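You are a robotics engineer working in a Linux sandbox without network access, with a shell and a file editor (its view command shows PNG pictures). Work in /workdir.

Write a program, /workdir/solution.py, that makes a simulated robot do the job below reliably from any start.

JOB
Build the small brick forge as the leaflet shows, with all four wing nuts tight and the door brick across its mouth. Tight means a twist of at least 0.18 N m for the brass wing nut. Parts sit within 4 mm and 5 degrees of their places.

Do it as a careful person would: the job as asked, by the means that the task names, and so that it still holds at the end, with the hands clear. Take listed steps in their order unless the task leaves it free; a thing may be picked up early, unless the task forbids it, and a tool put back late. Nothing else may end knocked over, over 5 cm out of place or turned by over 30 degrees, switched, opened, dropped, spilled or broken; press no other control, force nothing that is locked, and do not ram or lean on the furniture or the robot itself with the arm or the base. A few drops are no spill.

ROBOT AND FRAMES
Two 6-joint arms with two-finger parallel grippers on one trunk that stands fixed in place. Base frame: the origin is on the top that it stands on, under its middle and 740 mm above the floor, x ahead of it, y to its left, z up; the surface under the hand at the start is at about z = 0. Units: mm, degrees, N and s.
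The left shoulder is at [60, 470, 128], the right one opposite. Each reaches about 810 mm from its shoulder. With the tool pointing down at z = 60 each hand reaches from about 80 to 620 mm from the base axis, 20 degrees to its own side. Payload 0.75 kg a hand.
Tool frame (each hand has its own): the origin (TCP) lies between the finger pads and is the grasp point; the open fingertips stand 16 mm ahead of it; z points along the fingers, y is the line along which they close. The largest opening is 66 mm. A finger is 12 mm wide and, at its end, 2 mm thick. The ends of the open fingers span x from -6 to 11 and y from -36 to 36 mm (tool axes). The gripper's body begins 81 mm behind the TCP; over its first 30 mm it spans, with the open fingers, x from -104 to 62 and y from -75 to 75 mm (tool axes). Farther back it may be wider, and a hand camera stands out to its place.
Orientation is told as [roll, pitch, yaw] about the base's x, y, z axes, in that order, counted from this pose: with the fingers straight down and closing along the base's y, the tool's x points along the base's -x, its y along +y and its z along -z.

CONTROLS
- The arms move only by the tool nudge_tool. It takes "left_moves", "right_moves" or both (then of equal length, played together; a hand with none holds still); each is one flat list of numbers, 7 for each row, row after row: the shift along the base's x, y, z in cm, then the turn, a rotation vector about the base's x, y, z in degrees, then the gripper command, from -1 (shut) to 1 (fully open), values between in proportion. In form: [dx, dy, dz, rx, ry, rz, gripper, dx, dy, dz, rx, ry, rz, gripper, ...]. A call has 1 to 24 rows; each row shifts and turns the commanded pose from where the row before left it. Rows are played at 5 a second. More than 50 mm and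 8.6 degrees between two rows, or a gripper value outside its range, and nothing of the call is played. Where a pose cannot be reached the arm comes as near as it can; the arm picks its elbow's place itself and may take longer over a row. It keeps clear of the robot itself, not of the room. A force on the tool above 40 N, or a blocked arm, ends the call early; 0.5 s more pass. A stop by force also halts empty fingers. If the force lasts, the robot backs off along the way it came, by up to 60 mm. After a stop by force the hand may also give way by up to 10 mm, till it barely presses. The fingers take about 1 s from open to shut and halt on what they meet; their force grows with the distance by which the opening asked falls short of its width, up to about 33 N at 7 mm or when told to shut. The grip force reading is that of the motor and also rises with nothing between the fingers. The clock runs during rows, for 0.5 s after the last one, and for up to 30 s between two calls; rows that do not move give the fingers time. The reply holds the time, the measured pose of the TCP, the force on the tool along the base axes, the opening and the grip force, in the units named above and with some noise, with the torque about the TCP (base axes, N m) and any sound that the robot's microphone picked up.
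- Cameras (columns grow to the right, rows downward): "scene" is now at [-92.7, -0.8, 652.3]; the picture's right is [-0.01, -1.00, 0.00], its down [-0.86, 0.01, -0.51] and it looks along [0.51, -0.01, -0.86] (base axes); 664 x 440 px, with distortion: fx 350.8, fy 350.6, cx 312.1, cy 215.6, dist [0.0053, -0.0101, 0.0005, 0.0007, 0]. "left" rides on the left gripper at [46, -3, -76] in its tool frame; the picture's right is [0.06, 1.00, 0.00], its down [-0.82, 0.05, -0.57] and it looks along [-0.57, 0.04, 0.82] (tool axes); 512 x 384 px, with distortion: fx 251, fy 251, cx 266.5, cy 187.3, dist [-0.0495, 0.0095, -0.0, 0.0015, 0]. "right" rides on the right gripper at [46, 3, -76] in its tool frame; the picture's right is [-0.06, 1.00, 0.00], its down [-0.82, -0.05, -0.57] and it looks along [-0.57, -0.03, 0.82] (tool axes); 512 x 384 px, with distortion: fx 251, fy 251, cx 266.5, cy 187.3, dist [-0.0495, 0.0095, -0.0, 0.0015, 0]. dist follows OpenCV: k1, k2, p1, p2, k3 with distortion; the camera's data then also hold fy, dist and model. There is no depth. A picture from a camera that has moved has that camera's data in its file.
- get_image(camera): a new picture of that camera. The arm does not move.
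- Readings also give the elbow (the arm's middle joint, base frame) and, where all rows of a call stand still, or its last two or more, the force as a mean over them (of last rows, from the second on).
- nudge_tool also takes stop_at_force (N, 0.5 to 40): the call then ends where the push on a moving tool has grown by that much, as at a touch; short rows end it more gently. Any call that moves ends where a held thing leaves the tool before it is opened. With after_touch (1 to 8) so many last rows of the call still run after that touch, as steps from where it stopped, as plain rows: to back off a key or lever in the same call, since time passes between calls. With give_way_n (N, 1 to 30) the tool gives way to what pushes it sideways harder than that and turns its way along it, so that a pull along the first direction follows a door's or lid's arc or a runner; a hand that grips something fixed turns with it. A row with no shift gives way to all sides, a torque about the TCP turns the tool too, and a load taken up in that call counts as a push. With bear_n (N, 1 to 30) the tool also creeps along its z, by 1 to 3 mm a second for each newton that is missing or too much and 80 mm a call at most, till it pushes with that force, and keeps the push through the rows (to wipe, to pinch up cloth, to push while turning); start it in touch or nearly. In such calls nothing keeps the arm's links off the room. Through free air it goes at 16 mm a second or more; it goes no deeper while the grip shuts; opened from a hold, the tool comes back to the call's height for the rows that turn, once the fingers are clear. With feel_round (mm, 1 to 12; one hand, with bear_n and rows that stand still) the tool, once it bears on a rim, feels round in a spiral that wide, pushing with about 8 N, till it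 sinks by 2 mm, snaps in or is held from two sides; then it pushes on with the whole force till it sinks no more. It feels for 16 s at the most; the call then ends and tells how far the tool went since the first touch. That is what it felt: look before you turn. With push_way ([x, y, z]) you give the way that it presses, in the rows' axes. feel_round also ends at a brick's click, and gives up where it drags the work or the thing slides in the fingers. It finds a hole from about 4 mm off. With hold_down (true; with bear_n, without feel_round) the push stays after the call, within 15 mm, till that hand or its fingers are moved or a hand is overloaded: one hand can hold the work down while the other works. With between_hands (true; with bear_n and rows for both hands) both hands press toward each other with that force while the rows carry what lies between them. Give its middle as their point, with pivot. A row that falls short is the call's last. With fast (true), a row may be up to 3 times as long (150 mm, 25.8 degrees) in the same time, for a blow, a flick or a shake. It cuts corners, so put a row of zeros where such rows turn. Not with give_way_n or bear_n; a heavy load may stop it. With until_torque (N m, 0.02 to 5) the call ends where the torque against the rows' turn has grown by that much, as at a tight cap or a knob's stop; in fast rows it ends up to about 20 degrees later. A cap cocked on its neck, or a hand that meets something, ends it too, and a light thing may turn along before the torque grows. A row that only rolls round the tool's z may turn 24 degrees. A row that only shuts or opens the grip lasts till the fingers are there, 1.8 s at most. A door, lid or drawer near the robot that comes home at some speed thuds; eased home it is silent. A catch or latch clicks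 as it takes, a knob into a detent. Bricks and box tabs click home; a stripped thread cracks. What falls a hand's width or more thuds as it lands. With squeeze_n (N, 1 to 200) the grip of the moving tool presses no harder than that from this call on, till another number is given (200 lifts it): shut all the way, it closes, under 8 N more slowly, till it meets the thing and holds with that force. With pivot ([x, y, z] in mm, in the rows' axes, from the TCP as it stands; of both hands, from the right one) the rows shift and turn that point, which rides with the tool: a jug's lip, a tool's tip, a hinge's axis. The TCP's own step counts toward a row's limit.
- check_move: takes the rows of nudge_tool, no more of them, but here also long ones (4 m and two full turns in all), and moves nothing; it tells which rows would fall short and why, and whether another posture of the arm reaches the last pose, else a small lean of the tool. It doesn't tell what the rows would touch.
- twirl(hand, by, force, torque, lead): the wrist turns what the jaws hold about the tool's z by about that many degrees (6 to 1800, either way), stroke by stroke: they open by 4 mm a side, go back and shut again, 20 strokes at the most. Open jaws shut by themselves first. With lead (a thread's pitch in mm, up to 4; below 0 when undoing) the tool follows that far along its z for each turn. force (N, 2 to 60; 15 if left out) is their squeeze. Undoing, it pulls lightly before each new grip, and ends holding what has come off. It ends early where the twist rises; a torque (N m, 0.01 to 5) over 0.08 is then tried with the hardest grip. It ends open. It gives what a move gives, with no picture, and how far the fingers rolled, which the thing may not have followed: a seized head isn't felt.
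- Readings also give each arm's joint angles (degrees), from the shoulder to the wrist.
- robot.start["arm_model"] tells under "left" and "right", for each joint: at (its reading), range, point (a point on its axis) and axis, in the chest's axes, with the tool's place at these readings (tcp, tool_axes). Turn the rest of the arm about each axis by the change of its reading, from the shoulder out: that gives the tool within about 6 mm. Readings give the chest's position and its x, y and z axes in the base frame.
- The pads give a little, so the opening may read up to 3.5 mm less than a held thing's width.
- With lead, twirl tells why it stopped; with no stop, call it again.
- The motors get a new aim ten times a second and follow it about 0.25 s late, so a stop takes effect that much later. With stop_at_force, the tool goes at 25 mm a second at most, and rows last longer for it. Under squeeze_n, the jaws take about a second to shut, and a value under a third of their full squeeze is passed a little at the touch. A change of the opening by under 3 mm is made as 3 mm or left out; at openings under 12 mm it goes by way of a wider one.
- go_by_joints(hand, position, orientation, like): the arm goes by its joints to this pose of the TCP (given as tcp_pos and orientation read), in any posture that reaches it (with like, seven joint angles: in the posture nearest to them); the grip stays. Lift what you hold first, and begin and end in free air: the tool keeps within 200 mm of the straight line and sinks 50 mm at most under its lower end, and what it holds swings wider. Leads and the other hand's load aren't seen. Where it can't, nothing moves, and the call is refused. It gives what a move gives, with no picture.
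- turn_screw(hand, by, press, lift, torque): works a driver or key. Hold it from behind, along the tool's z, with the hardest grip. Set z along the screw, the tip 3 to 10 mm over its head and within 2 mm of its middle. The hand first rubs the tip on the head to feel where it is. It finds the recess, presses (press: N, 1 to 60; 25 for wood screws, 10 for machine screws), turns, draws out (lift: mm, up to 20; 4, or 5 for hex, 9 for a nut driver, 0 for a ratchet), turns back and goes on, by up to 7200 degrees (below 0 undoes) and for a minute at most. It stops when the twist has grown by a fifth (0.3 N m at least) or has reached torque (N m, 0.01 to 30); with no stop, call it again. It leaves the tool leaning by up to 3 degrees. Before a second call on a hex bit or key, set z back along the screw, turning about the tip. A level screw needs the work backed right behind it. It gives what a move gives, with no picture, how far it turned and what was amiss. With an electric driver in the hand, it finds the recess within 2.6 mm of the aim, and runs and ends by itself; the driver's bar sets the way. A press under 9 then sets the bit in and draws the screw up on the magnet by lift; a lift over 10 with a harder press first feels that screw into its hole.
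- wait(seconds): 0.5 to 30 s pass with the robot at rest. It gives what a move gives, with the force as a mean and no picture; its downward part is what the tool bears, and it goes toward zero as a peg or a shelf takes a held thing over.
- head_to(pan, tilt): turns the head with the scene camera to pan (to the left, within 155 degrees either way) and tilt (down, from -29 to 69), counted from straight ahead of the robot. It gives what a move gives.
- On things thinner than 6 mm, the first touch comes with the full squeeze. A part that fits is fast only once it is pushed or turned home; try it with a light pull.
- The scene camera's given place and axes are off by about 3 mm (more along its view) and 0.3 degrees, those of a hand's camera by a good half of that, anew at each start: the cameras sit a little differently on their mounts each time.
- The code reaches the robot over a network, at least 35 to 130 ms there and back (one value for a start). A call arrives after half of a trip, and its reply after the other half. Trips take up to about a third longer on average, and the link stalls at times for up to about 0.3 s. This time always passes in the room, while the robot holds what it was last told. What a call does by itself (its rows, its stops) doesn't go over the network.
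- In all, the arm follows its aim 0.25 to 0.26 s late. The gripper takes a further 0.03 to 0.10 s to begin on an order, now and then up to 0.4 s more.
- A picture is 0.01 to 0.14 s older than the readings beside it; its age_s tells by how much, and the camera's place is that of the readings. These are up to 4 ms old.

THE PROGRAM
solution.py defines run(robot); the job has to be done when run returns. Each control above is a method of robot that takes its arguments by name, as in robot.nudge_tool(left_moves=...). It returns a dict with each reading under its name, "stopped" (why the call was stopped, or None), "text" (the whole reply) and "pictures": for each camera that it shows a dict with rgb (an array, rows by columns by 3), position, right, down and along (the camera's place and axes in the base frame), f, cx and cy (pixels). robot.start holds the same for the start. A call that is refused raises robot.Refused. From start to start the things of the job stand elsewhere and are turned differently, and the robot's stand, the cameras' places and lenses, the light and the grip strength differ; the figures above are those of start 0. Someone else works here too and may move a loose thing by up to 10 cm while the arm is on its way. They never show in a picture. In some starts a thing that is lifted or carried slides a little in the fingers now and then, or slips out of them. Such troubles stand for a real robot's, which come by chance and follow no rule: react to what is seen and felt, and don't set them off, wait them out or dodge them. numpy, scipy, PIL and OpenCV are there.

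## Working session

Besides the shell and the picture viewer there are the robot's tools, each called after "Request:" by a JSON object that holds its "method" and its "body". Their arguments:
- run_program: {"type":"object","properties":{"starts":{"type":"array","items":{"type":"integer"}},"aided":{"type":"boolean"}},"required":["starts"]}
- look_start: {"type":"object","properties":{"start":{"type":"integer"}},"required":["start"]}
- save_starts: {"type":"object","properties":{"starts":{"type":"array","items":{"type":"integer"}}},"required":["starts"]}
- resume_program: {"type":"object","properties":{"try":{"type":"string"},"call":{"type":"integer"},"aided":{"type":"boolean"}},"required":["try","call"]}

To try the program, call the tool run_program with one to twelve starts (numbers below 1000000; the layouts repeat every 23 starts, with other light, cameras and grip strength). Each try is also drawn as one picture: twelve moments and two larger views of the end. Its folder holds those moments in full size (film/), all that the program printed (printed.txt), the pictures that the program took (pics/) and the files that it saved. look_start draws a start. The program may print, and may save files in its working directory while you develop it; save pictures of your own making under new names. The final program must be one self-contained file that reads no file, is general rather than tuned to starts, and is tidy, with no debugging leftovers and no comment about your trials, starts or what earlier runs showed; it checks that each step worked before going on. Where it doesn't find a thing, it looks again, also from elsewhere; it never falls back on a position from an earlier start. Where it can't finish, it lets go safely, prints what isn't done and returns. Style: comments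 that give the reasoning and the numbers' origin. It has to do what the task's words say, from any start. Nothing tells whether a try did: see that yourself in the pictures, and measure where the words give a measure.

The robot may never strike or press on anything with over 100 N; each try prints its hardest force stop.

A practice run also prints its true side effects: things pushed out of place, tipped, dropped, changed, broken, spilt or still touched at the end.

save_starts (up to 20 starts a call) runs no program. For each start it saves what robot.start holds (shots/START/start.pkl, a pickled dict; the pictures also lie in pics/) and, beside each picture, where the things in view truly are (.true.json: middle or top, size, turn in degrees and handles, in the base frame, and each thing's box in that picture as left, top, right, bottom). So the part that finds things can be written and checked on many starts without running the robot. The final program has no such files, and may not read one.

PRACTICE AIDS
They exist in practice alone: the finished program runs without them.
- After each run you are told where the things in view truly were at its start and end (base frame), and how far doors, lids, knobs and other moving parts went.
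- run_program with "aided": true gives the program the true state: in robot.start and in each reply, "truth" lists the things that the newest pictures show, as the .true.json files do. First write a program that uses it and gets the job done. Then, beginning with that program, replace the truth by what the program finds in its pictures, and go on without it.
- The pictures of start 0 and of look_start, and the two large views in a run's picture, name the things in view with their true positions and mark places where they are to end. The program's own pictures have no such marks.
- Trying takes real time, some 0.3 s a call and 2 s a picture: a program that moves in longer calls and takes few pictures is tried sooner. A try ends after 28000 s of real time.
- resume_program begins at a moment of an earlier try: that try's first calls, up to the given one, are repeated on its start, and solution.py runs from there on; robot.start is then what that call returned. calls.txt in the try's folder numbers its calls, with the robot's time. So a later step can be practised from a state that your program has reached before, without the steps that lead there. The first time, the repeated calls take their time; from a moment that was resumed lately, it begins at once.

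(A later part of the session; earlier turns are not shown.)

```bash
cd /workdir; cat src/60_plan.py
```

```text
# ---------------------------------------------------------------------------
# Planning: grips, chains of pick and place, and paths that keep clear of everything known.
# ---------------------------------------------------------------------------

DOWN = turn(X, 180)  # a tool that points down, its camera towards +x
RACK = Shape([box((-48, 48), (-30, 30), (-14.5, -2.5), 12)])  # about a strap that lies on it
HOVER = 50.0  # how far over its grip a hand stops to look
# Openings: the fingers stand either side of a nut's boss and push its wings, or pass round the wings.
FORK, PAST_WINGS = 17.0, 42.0
FIRST_TURN = 45.0  # a thread takes within 30 degrees

# tool: its pose in the part's frame; width: what the fingers close on; spread: what they must clear on the way.
Grip = collections.namedtuple("Grip", "tool width spread cost")
# tool: the pose of the hand; opening: of the fingers there; drop: how far the part is let go over its place.
Stop = collections.namedtuple("Stop", "arm grip tool opening drop cost")
# A place in the forge or on the table. gate: the height over it from which the part has to be lined up.
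Goal = collections.namedtuple("Goal", "T gate final")


def grip_at(point, heading, lean, depth):
    """A tool over a point, which lies depth mm ahead of the TCP. It leans about the line of closing,
    towards its camera if lean is positive."""
    return pose(point) @ turn(Z, heading) @ turn(Y, lean) @ DOWN @ pose((0, 0, -depth))


def astride(foot, R):
    """A tool with the axes R whose fingers stand round the nut with this foot. Its axis goes through the
    top of the boss; the fingertips reach as low as they can and stay just clear of the strap as they turn."""
    axis = R[:, 2]
    tips = max(foot[2] + 3, STRAP_TOP + 3.5 + 12.5 * norm(axis[:2]))
    return pose(foot + 8 * Z + axis * (tips - foot[2] - 8) / axis[2], R) @ pose(-TIPS)


def is_lying(kind, T):
    return abs(T[2, 2]) < 0.7 if kind is not NUT else T[2, 2] < 0.7


@functools.lru_cache(None)
def grips(kind, lying):
    """The ways to hold a part. Upright costs least; a lean brings the wrist nearer to the shoulder."""
    found = []
    if kind is NUT and lying:
        # By the wing tips; or, only to lay it down elsewhere, by the two faces of its boss.
        # Both ways the lower corner of the fingertips is down on the table.
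        ways = [(move(NUT_LYING, (0, 0, 12)), heading, lean, 32.4, 32.4, abs(lean) / 40 + (heading < 0) * 0.5)
                for heading, leans in ((90, (0, 12, -12, -25, -38, -42)), (-90, (0, -25, 25, 42, 46))) for lean in leans]
        ways += [((0, 3.5, 5), heading, lean, 9.5, 27, 2 + abs(lean) / 40) for heading in (0, 180) for lean in (0, -15, 15, -30, 30)]
        for point, heading, lean, *rest in ways:
            T = grip_at(point, heading, lean, 13.5) @ pose((-2.5 * math.sin(lean * DEG), 0, 0))
            T = raised(T, 0.3 - move(T, [(6, 0, 16), (-6, 0, 16)])[:, 2].min())
            found.append(Grip(inv(NUT_LYING) @ T, *rest))
    elif kind is NUT:
        found = [Grip(grip_at((0, 0, 12), heading, lean, 6.5), 32.4, 32.4, abs(lean) / 8)
                 for heading in (90, -90) for lean in (0, -8, 8, -16, 16, -24, 24)]
    elif kind is BURNER:  # by the tube between collar and bell, with the camera above so that it sees the foot
        found = [Grip(grip_at((0, 0, 79), heading, lean, 4), 21, 38, (lean + 60) ** 2 / 100)
                 for heading in range(0, 360, 15) for lean in (-60, -52, -68)]
    elif kind is DOOR:  # by the knob
        found = [Grip(grip_at((0, 0, 67), heading, lean, 5), 18.8, 18.8, abs(lean) / 25 + (lean > 0) * 0.5 + (heading % 180 != 90) * 0.3)
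                 for heading in range(0, 360, 15) for lean in (0, -20, 20, -35, 35, -50, -62)]
    elif lying:  # a brick on its side is taken near its upper edge, so that it can be tipped
        _, width, height = kind.shape.high - kind.shape.low
        found = [Grip(inv(kind.rests[1]) @ grip_at((0, 0, width - 8), heading, lean, 8), height, height, abs(lean) / 20)
                 for heading in (0, 180) for lean in (0, -15, 15, -30, 30)]
    else:
        _, width, height = kind.shape.high - kind.shape.low
        # A part with holes is held off its middle, so that the camera looks straight down the nearer hole.
        aside = {WALL: 14, ROOF: 20, STRAP: 18}.get(kind, 0)
        # The fingertips end this far under the top: as low as the neighbours in the forge allow.
        sunk = {WALL: (24, 18), SHORT: (22, 17), SOCKET: (19,), STRAP: (7.5, 4.6)}.get(kind, (24,))
        depth = 13 if kind is STRAP else 8
        for heading, lean, tips in itertools.product((0, 180), (0, -8, 8, -12, 12, -17, 17, -25, 25, -35, 35, -45), sunk):
            T = turn(Z, heading) @ grip_at((aside, 0, height / 2 - tips + 16 - depth), 0, lean, depth)
            if kind is STRAP:
                T = raised(T, height / 2 - tips - move(T, [(6, 0, 16), (-6, 0, 16)])[:, 2].min())
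            found.append(Grip(T, width, width, abs(lean) / (8 if kind is STRAP else 20) + (lean > 0) * 0.3 + (sunk[0] - tips) / 4))
    return sorted(found, key=lambda grip: grip.cost)


def forge_goal(kind, T):
    """The goal for a part whose place is T, with what stands in its way: rods, neighbours or the lip."""
    foot = T[2, 3] + kind.shape.low[2]
    top = {SHORT: foot + 32, SOCKET: 134, BURNER: 158, DOOR: 46}.get(kind, ROD_TOP)
    return Goal(T, top - foot, True)


class Planner:
    def __init__(self, world):
        self.world = world

    def obstacles(self, *but):
        found = [(t.shape, t.T) for t in self.world.known() if t not in but and t.parent not in self.world.arms]
        return found + [(RACK, T) for T in self.world.rack if not any(t.kind is STRAP for t in but)] + [(FIXTURES, np.eye(4))]

    def room(self, arm, q, opening, obstacles, enough, load=None, table=True):
        """The least distance of the hand, the forearm and a load (shape, pose in the hand) from the obstacles."""
        T = arm.tool_at(q)
        hand = gripper(round(opening))
        bodies = [(hand, T)] + ([(load[0], T @ load[1])] if load else [])
        room = enough
        for shape, at in bodies:
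            heights = move(at, shape.corners)[:, 2]
            room = min(room, heights.min() if table or heights.min() < -0.1 else heights[:32].min() - 3)
            for other in obstacles:
                room = min(room, clearance(shape, at, *other, enough))
        balls = arm.balls(q)[3:]
        room = min(room, balls[:, 2].min() - 45)
        for shape, at in obstacles:
            if norm(balls - move(at, shape.middle), axis=1).min() < shape.radius + 45 + enough:
                room = min(room, shape.distance(move(inv(at), balls)).min() - 45)
        return room

    def within(self, arm, T):
        """A quick test of whether the wrist can be near this pose at all."""
        return norm(T[:3, 3] - HAND * T[:3, 2] - arm.shoulder) < 612

    def strain(self, *postures):
        """A cost for working near the end of a joint's range, where there is little room to correct."""
        return max(np.clip(1 - np.minimum(q - LOW, HIGH - q) / [10, 8, 22, 20, 14, 15], 0, 1).sum() for q in postures) * 2

    def take_hold(self, arm, kind, T, grip, obstacles):
        """The stop at which an arm can take a part at T with this grip, or None."""
        tool = T @ grip.tool
        postures = self.within(arm, raised(tool, 20)) and [arm.reach(raised(tool, h)) for h in (0, HOVER - 15)]
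        if not postures or any(q is None for q in postures):
            return None
        for penalty, extra in ((0, 20), (0.3, 12), (1.0, 7)):
            opening = min(OPEN, grip.spread + extra)
            if self.room(arm, postures[0], opening, obstacles, 8, table=False) > (5 if extra > 7 else 1.5):
                middle = arm.angles_for(raised(tool, 17))
                if min(self.room(arm, q, opening, obstacles, 8) for q in (middle, postures[1])) > 3:
                    return Stop(arm, grip, tool, opening, 0, grip.cost + penalty + self.strain(*postures))
        return None

    def set_in(self, arm, kind, goal, grip, obstacles, margin=2.4):
        """The stop at which an arm with this grip can let go of a part at a goal, or None."""
        tool = goal.T @ grip.tool
        entry = self.entry(kind, goal, tool)
        postures = self.within(arm, entry) and [arm.reach(tool), arm.reach(entry)]
        if postures and kind is NUT and goal.final:
            postures.append(arm.reach(about(goal.T, -FIRST_TURN) @ raised(tool, goal.gate)))
        if not postures or any(q is None for q in postures):
            return None
        opening = min(OPEN, grip.spread + 9)
        # Where the hand would meet the rods, or its fingertips what lies under a strap, it lets go a little early.
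        for drop in (0, 3, 5, 7, 9, 11, 13, 15) if goal.final and kind in (WALL, SHORT) else (0, 3, 5) if kind is STRAP else (0,):
            q = arm.reach(raised(tool, drop))
            if q is not None and self.room(arm, q, opening, obstacles, 8, table=False) > (margin if goal.final else 6):
                way = [arm.angles_for(raised(tool, h)) for h in np.linspace(drop, entry[2, 3] - tool[2, 3], 4)[1:]]
                if min(self.room(arm, q, opening, obstacles, 8) for q in way) > margin:
                    cost = drop / (5 if kind is SHORT else 10) + self.strain(*postures)
                    return Stop(arm, grip, tool, opening, drop, cost)
        return None

    def entry(self, kind, goal, tool):
        """Where the way in begins: over everything that the part has to pass."""
        if kind is DOOR and goal.final:
            return pose(-18 * self.world.base.T[:3, 0]) @ raised(tool, 30)
        return raised(tool, goal.gate + (12 if kind in (NUT, SHORT) else 32 if kind is SOCKET and goal.final else 18))

    def turned(self, kind, goal):
        """The goal in each turn of the part that comes to the same."""
        if not goal.final:
            return [goal]
        angles = range(0, 360, 15) if kind in (NUT, BURNER) else (0, 180)
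        return [goal._replace(T=goal.T @ turn(Z, angle)) for angle in angles]

    def picks(self, kind, T, obstacles, choices, most=None):
        stops = (self.take_hold(arm, kind, T, grip, obstacles) for arm, grip in choices)
        return sorted(itertools.islice(filter(None, stops), most), key=lambda stop: stop.cost)

    def endings(self, kind, goal, obstacles):
        """The better ways to hold a part as it goes to its goal, each as (stop, turn of the goal)."""
        found, tried = [], {}
        for grip, arm in itertools.product(grips(kind, False), self.world.arms):
            if found and grip.cost > 2.5 + min(stop.cost + stop.grip.cost for stop, _ in found):
                break
            stops = []
            for end in self.turned(kind, goal):
                key = arm, tuple(np.round(end.T @ grip.tool, 2).ravel())  # other grips and turns give the same pose
                if key not in tried:
                    tried[key] = self.set_in(arm, kind, end, grip, obstacles)
                if tried[key]:
                    stops.append((tried[key]._replace(grip=grip), end))
            found += sorted(stops, key=lambda pair: pair[0].cost)[:1]
        return found

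    def route(self, thing, goal):
        """The first pick and place of the cheapest way to bring a part to its goal: (cost, pick, goal, place)."""
        kind, obstacles = thing.kind, self.obstacles(thing)
        endings = self.endings(kind, goal, obstacles)
        onward = [(stop.arm, stop.grip, stop.cost) for stop, _ in endings]
        if thing.parent in self.world.arms:
            pick = self.as_held(thing.parent)
            direct = [(place.cost, pick, end, place) for end in self.turned(kind, goal)
                      for place in [self.set_in(pick.arm, kind, end, pick.grip, obstacles, 1.5)] if place]
            if direct and thing.failures % 3 != 2:  # a grip that has failed twice is changed
                return min(direct, key=lambda way: way[0])
            return self.relay(thing, [pick], onward, obstacles)
        if not endings:
            return None
        lying = is_lying(kind, thing.T)
        direct = [(pick.cost + place.cost, pick, end, place) for place, end in ([] if lying and kind.righted is not None else endings)
                  for pick in self.picks(kind, thing.T, obstacles, [(place.arm, place.grip)])]
        best = min(direct, key=lambda way: way[0], default=None)
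        if best and best[0] < 3 + min(grip.cost + cost for _, grip, cost in onward):
            return best
        now = self.picks(kind, thing.T, obstacles, [(arm, grip) for grip in grips(kind, lying) for arm in self.world.arms], 30)
        return min(filter(None, (best, self.relay(thing, now, onward, obstacles))), key=lambda way: way[0], default=None)

    def as_held(self, arm):
        return Stop(arm, arm.grip._replace(tool=inv(arm.load.local)), arm.T, 0, 0, 0)

    def relay(self, thing, picks, onward, obstacles):
        """A way to stand a part on the table for another grip. One that lies is taken with the hand leaning
        one way and let go with the opposite lean; where there is no room for that, it is first laid down elsewhere."""
        def from_above(T, grip):
            return T is not None and (T @ grip.tool)[2, 2] < -0.4
        kind, arms = thing.kind, self.world.arms
        if not onward or thing.parent in arms or is_lying(kind, thing.T):
            onward = onward + [(arm, grip, 2) for arm in arms for grip in grips(kind, False)[:2]]
        ways = [(kind.upright, kind.upright, onward), (kind.righted, kind.upright, onward)]
        if kind.righted is not None:
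            lying = kind.rests[kind is not NUT]
            ways.append((raised(lying, 1), lying, [(arm, grip, 3) for arm in arms for grip in grips(kind, True)
                                                   if from_above(kind.righted, grip) and any(arm is pick.arm for pick in picks)]))
        for let_go, rest, later in ways:
            ready = [pick for pick in picks if from_above(let_go, pick.grip)]
            way = ready and self.by_way_of_table(kind, thing.T, ready, let_go, rest, later, obstacles)
            if way:
                return way
        return None

    def fork(self, nut):
        """The arm and the tool's axes for screwing a nut down, leaning no more than the reach calls for."""
        rod, ways = np.r_[nut.T[:2, 3], ROD_TOP], []
        obstacles = self.obstacles(nut, *(thing for thing in self.world.forge() if thing.kind is not NUT))
        for arm, lean, aside in itertools.product(self.world.arms, range(0, 28, 2), (0, 30, -30)):
            T = grip_at(rod, heading_of(rod - arm.shoulder) + aside, -lean, 16)
            q = np.r_[arm.angles_for(T)[:5], 0]
            if (q > LOW).all() and (q < HIGH).all():
                ways.append((lean / 10 + abs(aside) / 60 + self.strain(q) + np.clip((48 - q[2]) / 12, 0, 3), arm, q))
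        for _, arm, q in sorted(ways, key=lambda way: way[0]):
            if all(self.room(arm, np.r_[q[:5], roll], PAST_WINGS, obstacles, 12) > 10 for roll in range(-160, 121, 20)):
                return arm, arm.tool_at(q)[:3, :3]
        raise Trouble("no hand has room to turn the wing nut")

    def spots(self):
        """Poses on the table in random order."""
        for _ in range(6000):
            x, y, yaw = self.world.random.uniform((70, -420, -180), (560, 420, 180))
            if self.world.random.random() < 0.6:  # both arms reach only the strip along the middle
                y /= 2
            yield flat(x, y, 0, yaw)

    def by_way_of_table(self, kind, T, picks, let_go, rest, onward, obstacles):
        """A spot on the table where one of these picks can put the part, for one of the onward grips to take it."""
        onward = sorted(onward, key=lambda choice: choice[1].cost + choice[2])
        best, tested = None, 0
        for spot in self.spots():
            there, goal = spot @ rest, Goal(spot @ let_go, 8, False)
            givers = [pick for pick in picks if self.within(pick.arm, raised(goal.T @ pick.grip.tool, 45))]
            takers = givers and [choice for choice in onward if self.within(choice[0], raised(there @ choice[1].tool, 50))]
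            if not takers:
                continue
            cost = 2 + norm(spot[:2, 3] - T[:2, 3]) / 500
            if best and cost + givers[0].cost + takers[0][1].cost + takers[0][2] > best[0] - 0.1:
                continue
            room = min(clearance(kind.shape, there, *other, 40) for other in obstacles)
            if room < (22 if kind is NUT else 10):
                continue
            cost += (40 - room) / 30
            give = next(((pick, stop) for pick in givers[:8]
                         for stop in [self.set_in(pick.arm, kind, goal, pick.grip, obstacles)] if stop), None)
            take = give and next((stop.cost + more for arm, grip, more in takers[:10]
                                  for stop in [self.take_hold(arm, kind, there, grip, obstacles)] if stop), None)
            if take is not None and (best is None or cost + give[0].cost + give[1].cost + take < best[0]):
                best = cost + give[0].cost + give[1].cost + take, give[0], goal, give[1]
            tested += 1
            if tested > (60 if best else 400):
                break
        return best

    def path(self, arm, goal, opening):
        """Joint angles that lead from where the arm is to a goal, 22 mm clear of everything but at the two ends."""
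        obstacles = self.obstacles()
        for other in self.world.arms:
            if other is not arm:
                obstacles.append((gripper(OPEN), other.T))
        load = arm.load and (arm.load.shape, arm.load.local)
        ends = [(arm.tool_at(q)[:3, 3], min(22, self.room(arm, q, opening, obstacles, 22, load)) - 1.5) for q in (arm.q, goal)]

        def free(a, b, most=22):
            count = math.ceil((np.abs(b - a) * DEG * [550, 550, 400, 220, 220, 120]).sum() / 22) + 1
            for s in sorted(np.linspace(0, 1, count), key=lambda s: abs(s - 0.5) * 7 % 1):
                q = a + s * (b - a)
                here = arm.tool_at(q)[:3, 3]
                need = min([most] + [room + 0.25 * max(0, norm(here - end) - 25) for end, room in ends])
                if self.room(arm, q, opening, obstacles, 22, load) < need - 0.01:
                    return False
            return True

        def over(q, height):
            """Straight up from q; where the arm is too short for that, the wrist draws in as it rises."""
            T = raised(arm.tool_at(q), height)
            inward = unit((arm.shoulder - T[:3, 3]) * [1, 1, 0])
            tries = (arm.reach(twisted(T, np.r_[inward * pull, np.cross(Z, inward) * lean * DEG]))
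                     for lean, pull in ((0, 0), (5, 0), (10, 0), (16, 0), (22, 10), (25, 40), (25, 90)))
            return next((up for up in tries if up is not None), q)

        if free(arm.q, goal):
            return [goal]
        starts, finishes = [[arm.q]], [[goal]]
        for height in (30, 60, 95, 135, 180):
            for ways, (_, room) in zip((starts, finishes), ends):
                up = over(ways[0][0], height)
                if free(ways[-1][-1], up, min(room, 10)):
                    ways.append(ways[-1] + [up])
            for a, b in itertools.product(starts[-2:], finishes[-2:]):
                if free(a[-1], b[-1]):
                    return a[1:] + b[::-1]
        for _ in range(150):
            a, b = (ways[self.world.random.integers(len(ways))] for ways in (starts, finishes))
            via = a[-1] + (b[-1] - a[-1]) * self.world.random.random() + self.world.random.normal(size=6) * [15, 12, 15, 10, 10, 30]
            via = np.clip(via - [0, 12, 0, 0, 0, 0], LOW, HIGH)
            if free(a[-1], via) and free(via, b[-1]):
                return a[1:] + [via] + b[::-1]
        raise Trouble(f"no clear path for the {arm.side} arm")
```

```bash
cd /workdir; cat src/70_job.py src/80_steps.py
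```

```text
# ---------------------------------------------------------------------------
# Moving the hands through free air, and keeping track of where things are.
# ---------------------------------------------------------------------------

# How a part may sit in the fingers, in the tool's axes: the pads fix it across, but not along them.
IN_HAND = spread((1.5, 0.7, 1.5), (1.0, 2.5, 1.0))
CARRIED = spread((1.0, 0.1, 1.0), (0.3, 1.5, 0.3))
SLID = spread((7, 1.5, 6), (3, 14, 3))


class Scout:
    def __init__(self, robot):
        self.robot = robot
        self.world = World(robot)
        self.plan = Planner(self.world)
        self.vanished = False  # whether a thing has gone from its place since the last survey

    def travel(self, arm, T, opening=None):
        """Takes a hand through free air to a pose."""
        goal = arm.reach(T)
        if goal is None:
            raise Trouble(f"the {arm.side} arm does not reach that far")
        if opening is not None:
            arm.opening = opening
        arm.follow(self.plan.path(arm, goal, arm.width if arm.load else max(arm.width, arm.opening)), 30 if arm.load else 42)

    def park(self, arm):
        side = np.sign(arm.shoulder[1])
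        T = grip_at((230, 540 * side, 270), 180 + 25 * side, 0, 0)
        if gap(arm.T, T)[0] > 40 and not arm.load:
            self.travel(arm, T)

    def make_way(self, arm):
        for other in self.world.arms:
            if other is not arm:
                self.park(other)

    def rise(self, arm, height):
        """Straight up by a height, or as much of it as the arm can."""
        heights = [h for h in np.linspace(height, 0, 9) if arm.reach(raised(arm.T, h)) is not None]
        if heights and heights[0] > 0:
            arm.follow(arm.line(raised(arm.T, heights[0])), 14)

    def lift_clear(self, arm, least):
        """Straight up till the hand and its load are free of rods, holder and neighbours."""
        obstacles, load = self.plan.obstacles(), arm.load and (arm.load.shape, arm.load.local)
        free = (h for h in range(least, 160, 8)
                if self.plan.room(arm, arm.angles_for(raised(arm.T, h)), arm.width, obstacles, 8, load) > 7)
        self.rise(arm, next(free, least))

    def missing(self):
        return [kind for kind in KINDS if len(self.world.known(kind)) < kind.count]

    def look(self, arm):
        """A picture from a hand. What it holds may have slid, and is then sought more widely."""
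        world, load = self.world, arm.load
        if load:
            world.loosen(load, CARRIED)
        picture = world.look(arm.side)
        if load and picture.supports.get(load, 0) < 0.55:
            world.loosen(load, SLID)
            picture.supports.update(world.fit(picture, [load]))
        self.review(picture)
        return picture

    def review(self, picture):
        for thing in self.world.known():
            if thing.doubts and thing in picture.supports and thing.parent is None and thing is not self.world.base:
                self.refind(picture, thing)
        if NUT in self.missing():
            self.world.spot_nuts(picture)

    def refind(self, picture, thing):
        """Looks for a thing near where it was: someone may have moved it by 10 cm. If it is not
        found but its colour is still there, it stays in the map as something to keep clear of."""
        world, kind, was = self.world, thing.kind, thing.T
        world.lose(thing)
        if world.detect(picture, [kind], was[:3, 3], 120 + kind.shape.radius, usual=False):
            return
        if world.tint(picture, kind, inv(picture.eye.T) @ was) > 0.5:
            world.set_down(thing, was, 3, 4)
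        else:
            self.vanished = True

    def glance(self):
        """A picture from the head, to notice what has been moved."""
        self.review(self.world.look("scene"))
        if self.vanished or self.world.base.doubts:
            self.survey()

    def survey(self):
        """Three pictures from the head, with the arms out of the way. Clear finds go first, so that
        they can account for their pixels before the doubtful ones are weighed."""
        world, pictures = self.world, []
        for arm in world.arms:
            self.park(arm)
        for pan in (28, -28, 0):
            self.robot.head_to(pan=pan, tilt=55)
            pictures.insert(0, world.look("scene"))
            if world.base.doubts:
                self.refind_forge(pictures[0])
            for thing in world.known():
                if thing.doubts and thing.parent is None and thing is not world.base:
                    world.lose(thing)
        for kinds, least, usual in (([BASE, LEAFLET], 0.5, True), (KINDS, 0.75, True), (KINDS, 0.75, True), (KINDS, 0.62, False)):
            for picture in pictures:
                world.recall(picture)
                world.detect(picture, [kind for kind in kinds if kind is not NUT], usual=usual, least=least)
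        for picture in pictures:
            world.recall(picture)
            world.spot_nuts(picture)
        self.vanished = False

    def refind_forge(self, picture):
        """The forge is sought as a whole, in widening circles."""
        world, base = self.world, self.world.base
        was = base.T
        for mm, degrees in ((8, 3), (25, 8), (50, 15), (70, 25)):
            world.set_down(base, was, mm, degrees)
            if world.fit(picture, [thing for thing in world.forge() if thing.kind is not NUT]).get(base, 0) > 0.5:
                return
        world.set_down(base, was, 5, 3)

    def view(self, arm, point, height):
        """Shows a hand's camera a point from about a height over it."""
        for rise, lean, aside in itertools.product((0, 50), (0, -15, 15, -30, 30), (150, -150, 90, -90, 30, -30)):
            T = grip_at(point, heading_of(point - arm.shoulder) + aside, lean, 0)
            camera = T @ self.world.eyes[arm.side].local
            # The fingers hide the lower half of the picture, so the point is put above its middle.
            sight = unit(camera[:3, 2] - 0.3 * camera[:3, 1])
            T = pose(point + sight * (height + rise + 76) / sight[2] - camera[:3, 3]) @ T
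            q = arm.reach(T)
            if q is not None and self.plan.strain(q) < 1 and self.plan.room(arm, q, OPEN, self.plan.obstacles(), 35) >= 35:
                self.make_way(arm)
                self.travel(arm, T, OPEN)
                return self.look(arm)
        return None

    def view_by_either(self, point, *heights):
        """Like view, by the nearer hand that can."""
        arms = sorted(self.world.arms, key=lambda arm: norm(arm.shoulder - point))
        return next(filter(None, (self.view(arm, point, height) for height in heights for arm in arms)), None)

    def calibrate(self):
        """Each hand looks at its side of the table, which tells its errors before it comes near anything."""
        for arm in self.world.arms:
            side = np.sign(arm.shoulder[1])
            for x, y in ((280, 330), (420, 200), (260, 110)):
                picture = self.view(arm, np.array([x, side * y, 0.0]), 215)
                if picture:
                    self.world.detect(picture, [kind for kind in self.missing() if kind is not NUT], least=0.7)

    def loose(self, kind):
        return [thing for thing in self.world.known(kind) if not thing.built_in]

    def seek(self, kind):
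        """Looks for a missing part: from the head, then with the hands over the whole table."""
        self.survey()
        places = [np.array([x, y, 0.0]) for x in (120, 330, 540) for y in range(-600, 601, 200)]
        # What the head cannot see lies behind other things, most of all behind the forge.
        places.sort(key=lambda p: norm(p - self.world.base.T[:3, 3] - 170 * X) if self.world.known(BASE) else 0)
        for point in places:
            if self.loose(kind):
                return
            picture = self.view_by_either(point, 170)
            if picture and kind is not NUT:
                self.world.detect(picture, [kind], usual=False)
        if not self.loose(kind):
            raise Trouble(f"no loose {kind.name} is to be seen")

    def inspect(self, thing):
        """Has a hand look closely at a part of which only the place is known."""
        kind, spot = thing.kind, thing.T[:3, 3] * [1, 1, 0]
        picture = self.view_by_either(spot, *((60, 140) if kind is NUT else (150,)))
        self.world.lose(thing)
        if picture is None:
            raise Trouble(f"no hand gets to see the {kind.name}")
        if not self.world.detect(picture, [kind], spot, 20 + 1.2 * kind.shape.radius, usual=False):
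            self.world.spot_nuts(picture)
            raise Trouble(f"the {kind.name} is not where it was seen")
# ---------------------------------------------------------------------------
# The job, step by step.
# ---------------------------------------------------------------------------


class Job(Hands):
    def __init__(self, robot):
        super().__init__(robot)
        self.parts = {}  # the part that was built in at each step
        self.done = set()

    def build(self):
        self.survey()
        if not self.world.known(BASE):
            self.seek(BASE)
        self.calibrate()
        for number in range(len(STEPS)):
            self.step(number)

    def step(self, number):
        """Works at a step, by whatever the state of its part calls for, till it is done."""
        kind, place = STEPS[number]
        trouble, last = None, "it is not in its place"
        for _ in range(24):
            try:
                if trouble:
                    last, trouble = trouble, None
                    self.recover()
                part = self.parts.get(number)
                if part and part.built_in:
                    if kind is NUT:
                        self.screw_down(part)
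                    self.done.add(number)
                    return
                self.advance(number, kind, place)
            except (Trouble, self.robot.Refused) as error:
                trouble = error
        raise Trouble(f"gave up on the {kind.name}: {last}")

    def advance(self, number, kind, place):
        """Finds the part for a step, or brings it one pick and place nearer."""
        world = self.world
        held = [arm.load for arm in world.arms if arm.load]
        if not held:
            self.glance()
        if not self.loose(kind):
            self.seek(kind)
        goal = forge_goal(kind, world.base.T @ place)
        if kind is BURNER:  # it goes where the hole has come to lie
            goal.T[:2, 3] = world.known(SOCKET)[0].T[:2, 3]
        for thing in held or sorted(self.loose(kind), key=lambda t: norm(t.T[:2, 3] - goal.T[:2, 3])):
            if thing.sketchy:
                self.inspect(thing)
                return
            way = self.plan.route(thing, goal)
            if way:
                if self.carry(thing, way):
                    self.parts[number] = thing
                    thing.built_in = True
                return
        raise Trouble(f"no way to bring the {kind.name} to its place")

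    def carry(self, thing, way):
        """One pick and place. Returns whether the part is now in the forge."""
        _, pick, end, place = way
        base = self.world.base
        local = inv(base.T) @ end.T
        if thing is not pick.arm.load:
            self.pick(thing, pick)
        thing.failures += end.final or thing.failures % 3 == 2
        self.place(end._replace(T=base.T @ local) if end.final else end, place)
        if end.final and thing.kind is not NUT:
            self.check_place(pick.arm, thing, local)
        return end.final

    def check_place(self, arm, thing, local):
        """Looks whether a part that was let go sits in its place. It is first tried there, and only then sought around it."""
        world, free = self.world, thing.kind in (SHORT, SOCKET, DOOR)
        near, wide = spread((1.5, 1.5, 0.4), (0.3, 0.3, 1.5)) * (1 if free else 0.25), spread((6, 6, 6), (4, 4, 6))
        for attempt in range(2):
            world.set(thing, world.base.T @ local, near, world.base)
            picture = self.look(arm) if attempt == 0 else self.view_by_either(thing.T[:3, 3], 90) or self.look(arm)
            support = picture.supports.get(thing, 0)
            if support < 0.55:
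                world.set(thing, world.base.T @ local, wide, world.base)
                if world.fit(picture, [thing]).get(thing, 0) < max(0.55, support + 0.2):
                    continue
            far, angle = gap(thing.local, local)
            if far < 3.2 and (angle < 4 or thing.kind is BURNER):
                return
            if attempt:
                raise Trouble(f"the {thing.kind.name} sits {far:.1f} mm and {angle:.1f} degrees off")
        if support < 0.3:
            world.lose(thing)
            self.vanished = True
            raise Trouble(f"the {thing.kind.name} does not show in its place")
        world.set(thing, world.base.T @ local, near, world.base)

    def recover(self):
        """Frees the hands after something went wrong, and finds out what they still hold."""
        world = self.world
        for arm in world.arms:
            arm.call("wait", seconds=0.5)
            thing = arm.load
            if thing and arm.width < 4:
                world.set_down(thing, flat(*thing.T[:2, 3], 0, yaw_of(thing.T)) @ thing.kind.upright, 20, 20)
                thing.sketchy, arm.load = True, None
            if not arm.load and arm.width < 24:
                arm.set_opening(30)
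            self.lift_clear(arm, 0)
        if world.base.doubts:
            self.survey()

    def finish(self):
        """Puts down what a hand still holds, takes the hands away and tells how things stand."""
        for arm in self.world.arms:
            try:
                if arm.load:
                    way = self.plan.relay(arm.load, [self.plan.as_held(arm)], [], self.plan.obstacles(arm.load))
                    if way:
                        self.place(*way[2:])
                self.lift_clear(arm, 0)
                self.park(arm)
            except (Trouble, self.robot.Refused) as trouble:
                print(f"The {arm.side} hand could not be cleared: {trouble}.")
        left = [STEPS[number][0].name for number in range(len(STEPS)) if number not in self.done]
        print("Not done: " + ", ".join(left) + "." if left else "The forge is built and its wing nuts are tight.")


def run(robot):
    job = Job(robot)
    try:
        job.build()
    except (Trouble, robot.Refused) as trouble:
        print(f"Stopped: {trouble}.")
    job.finish()
```

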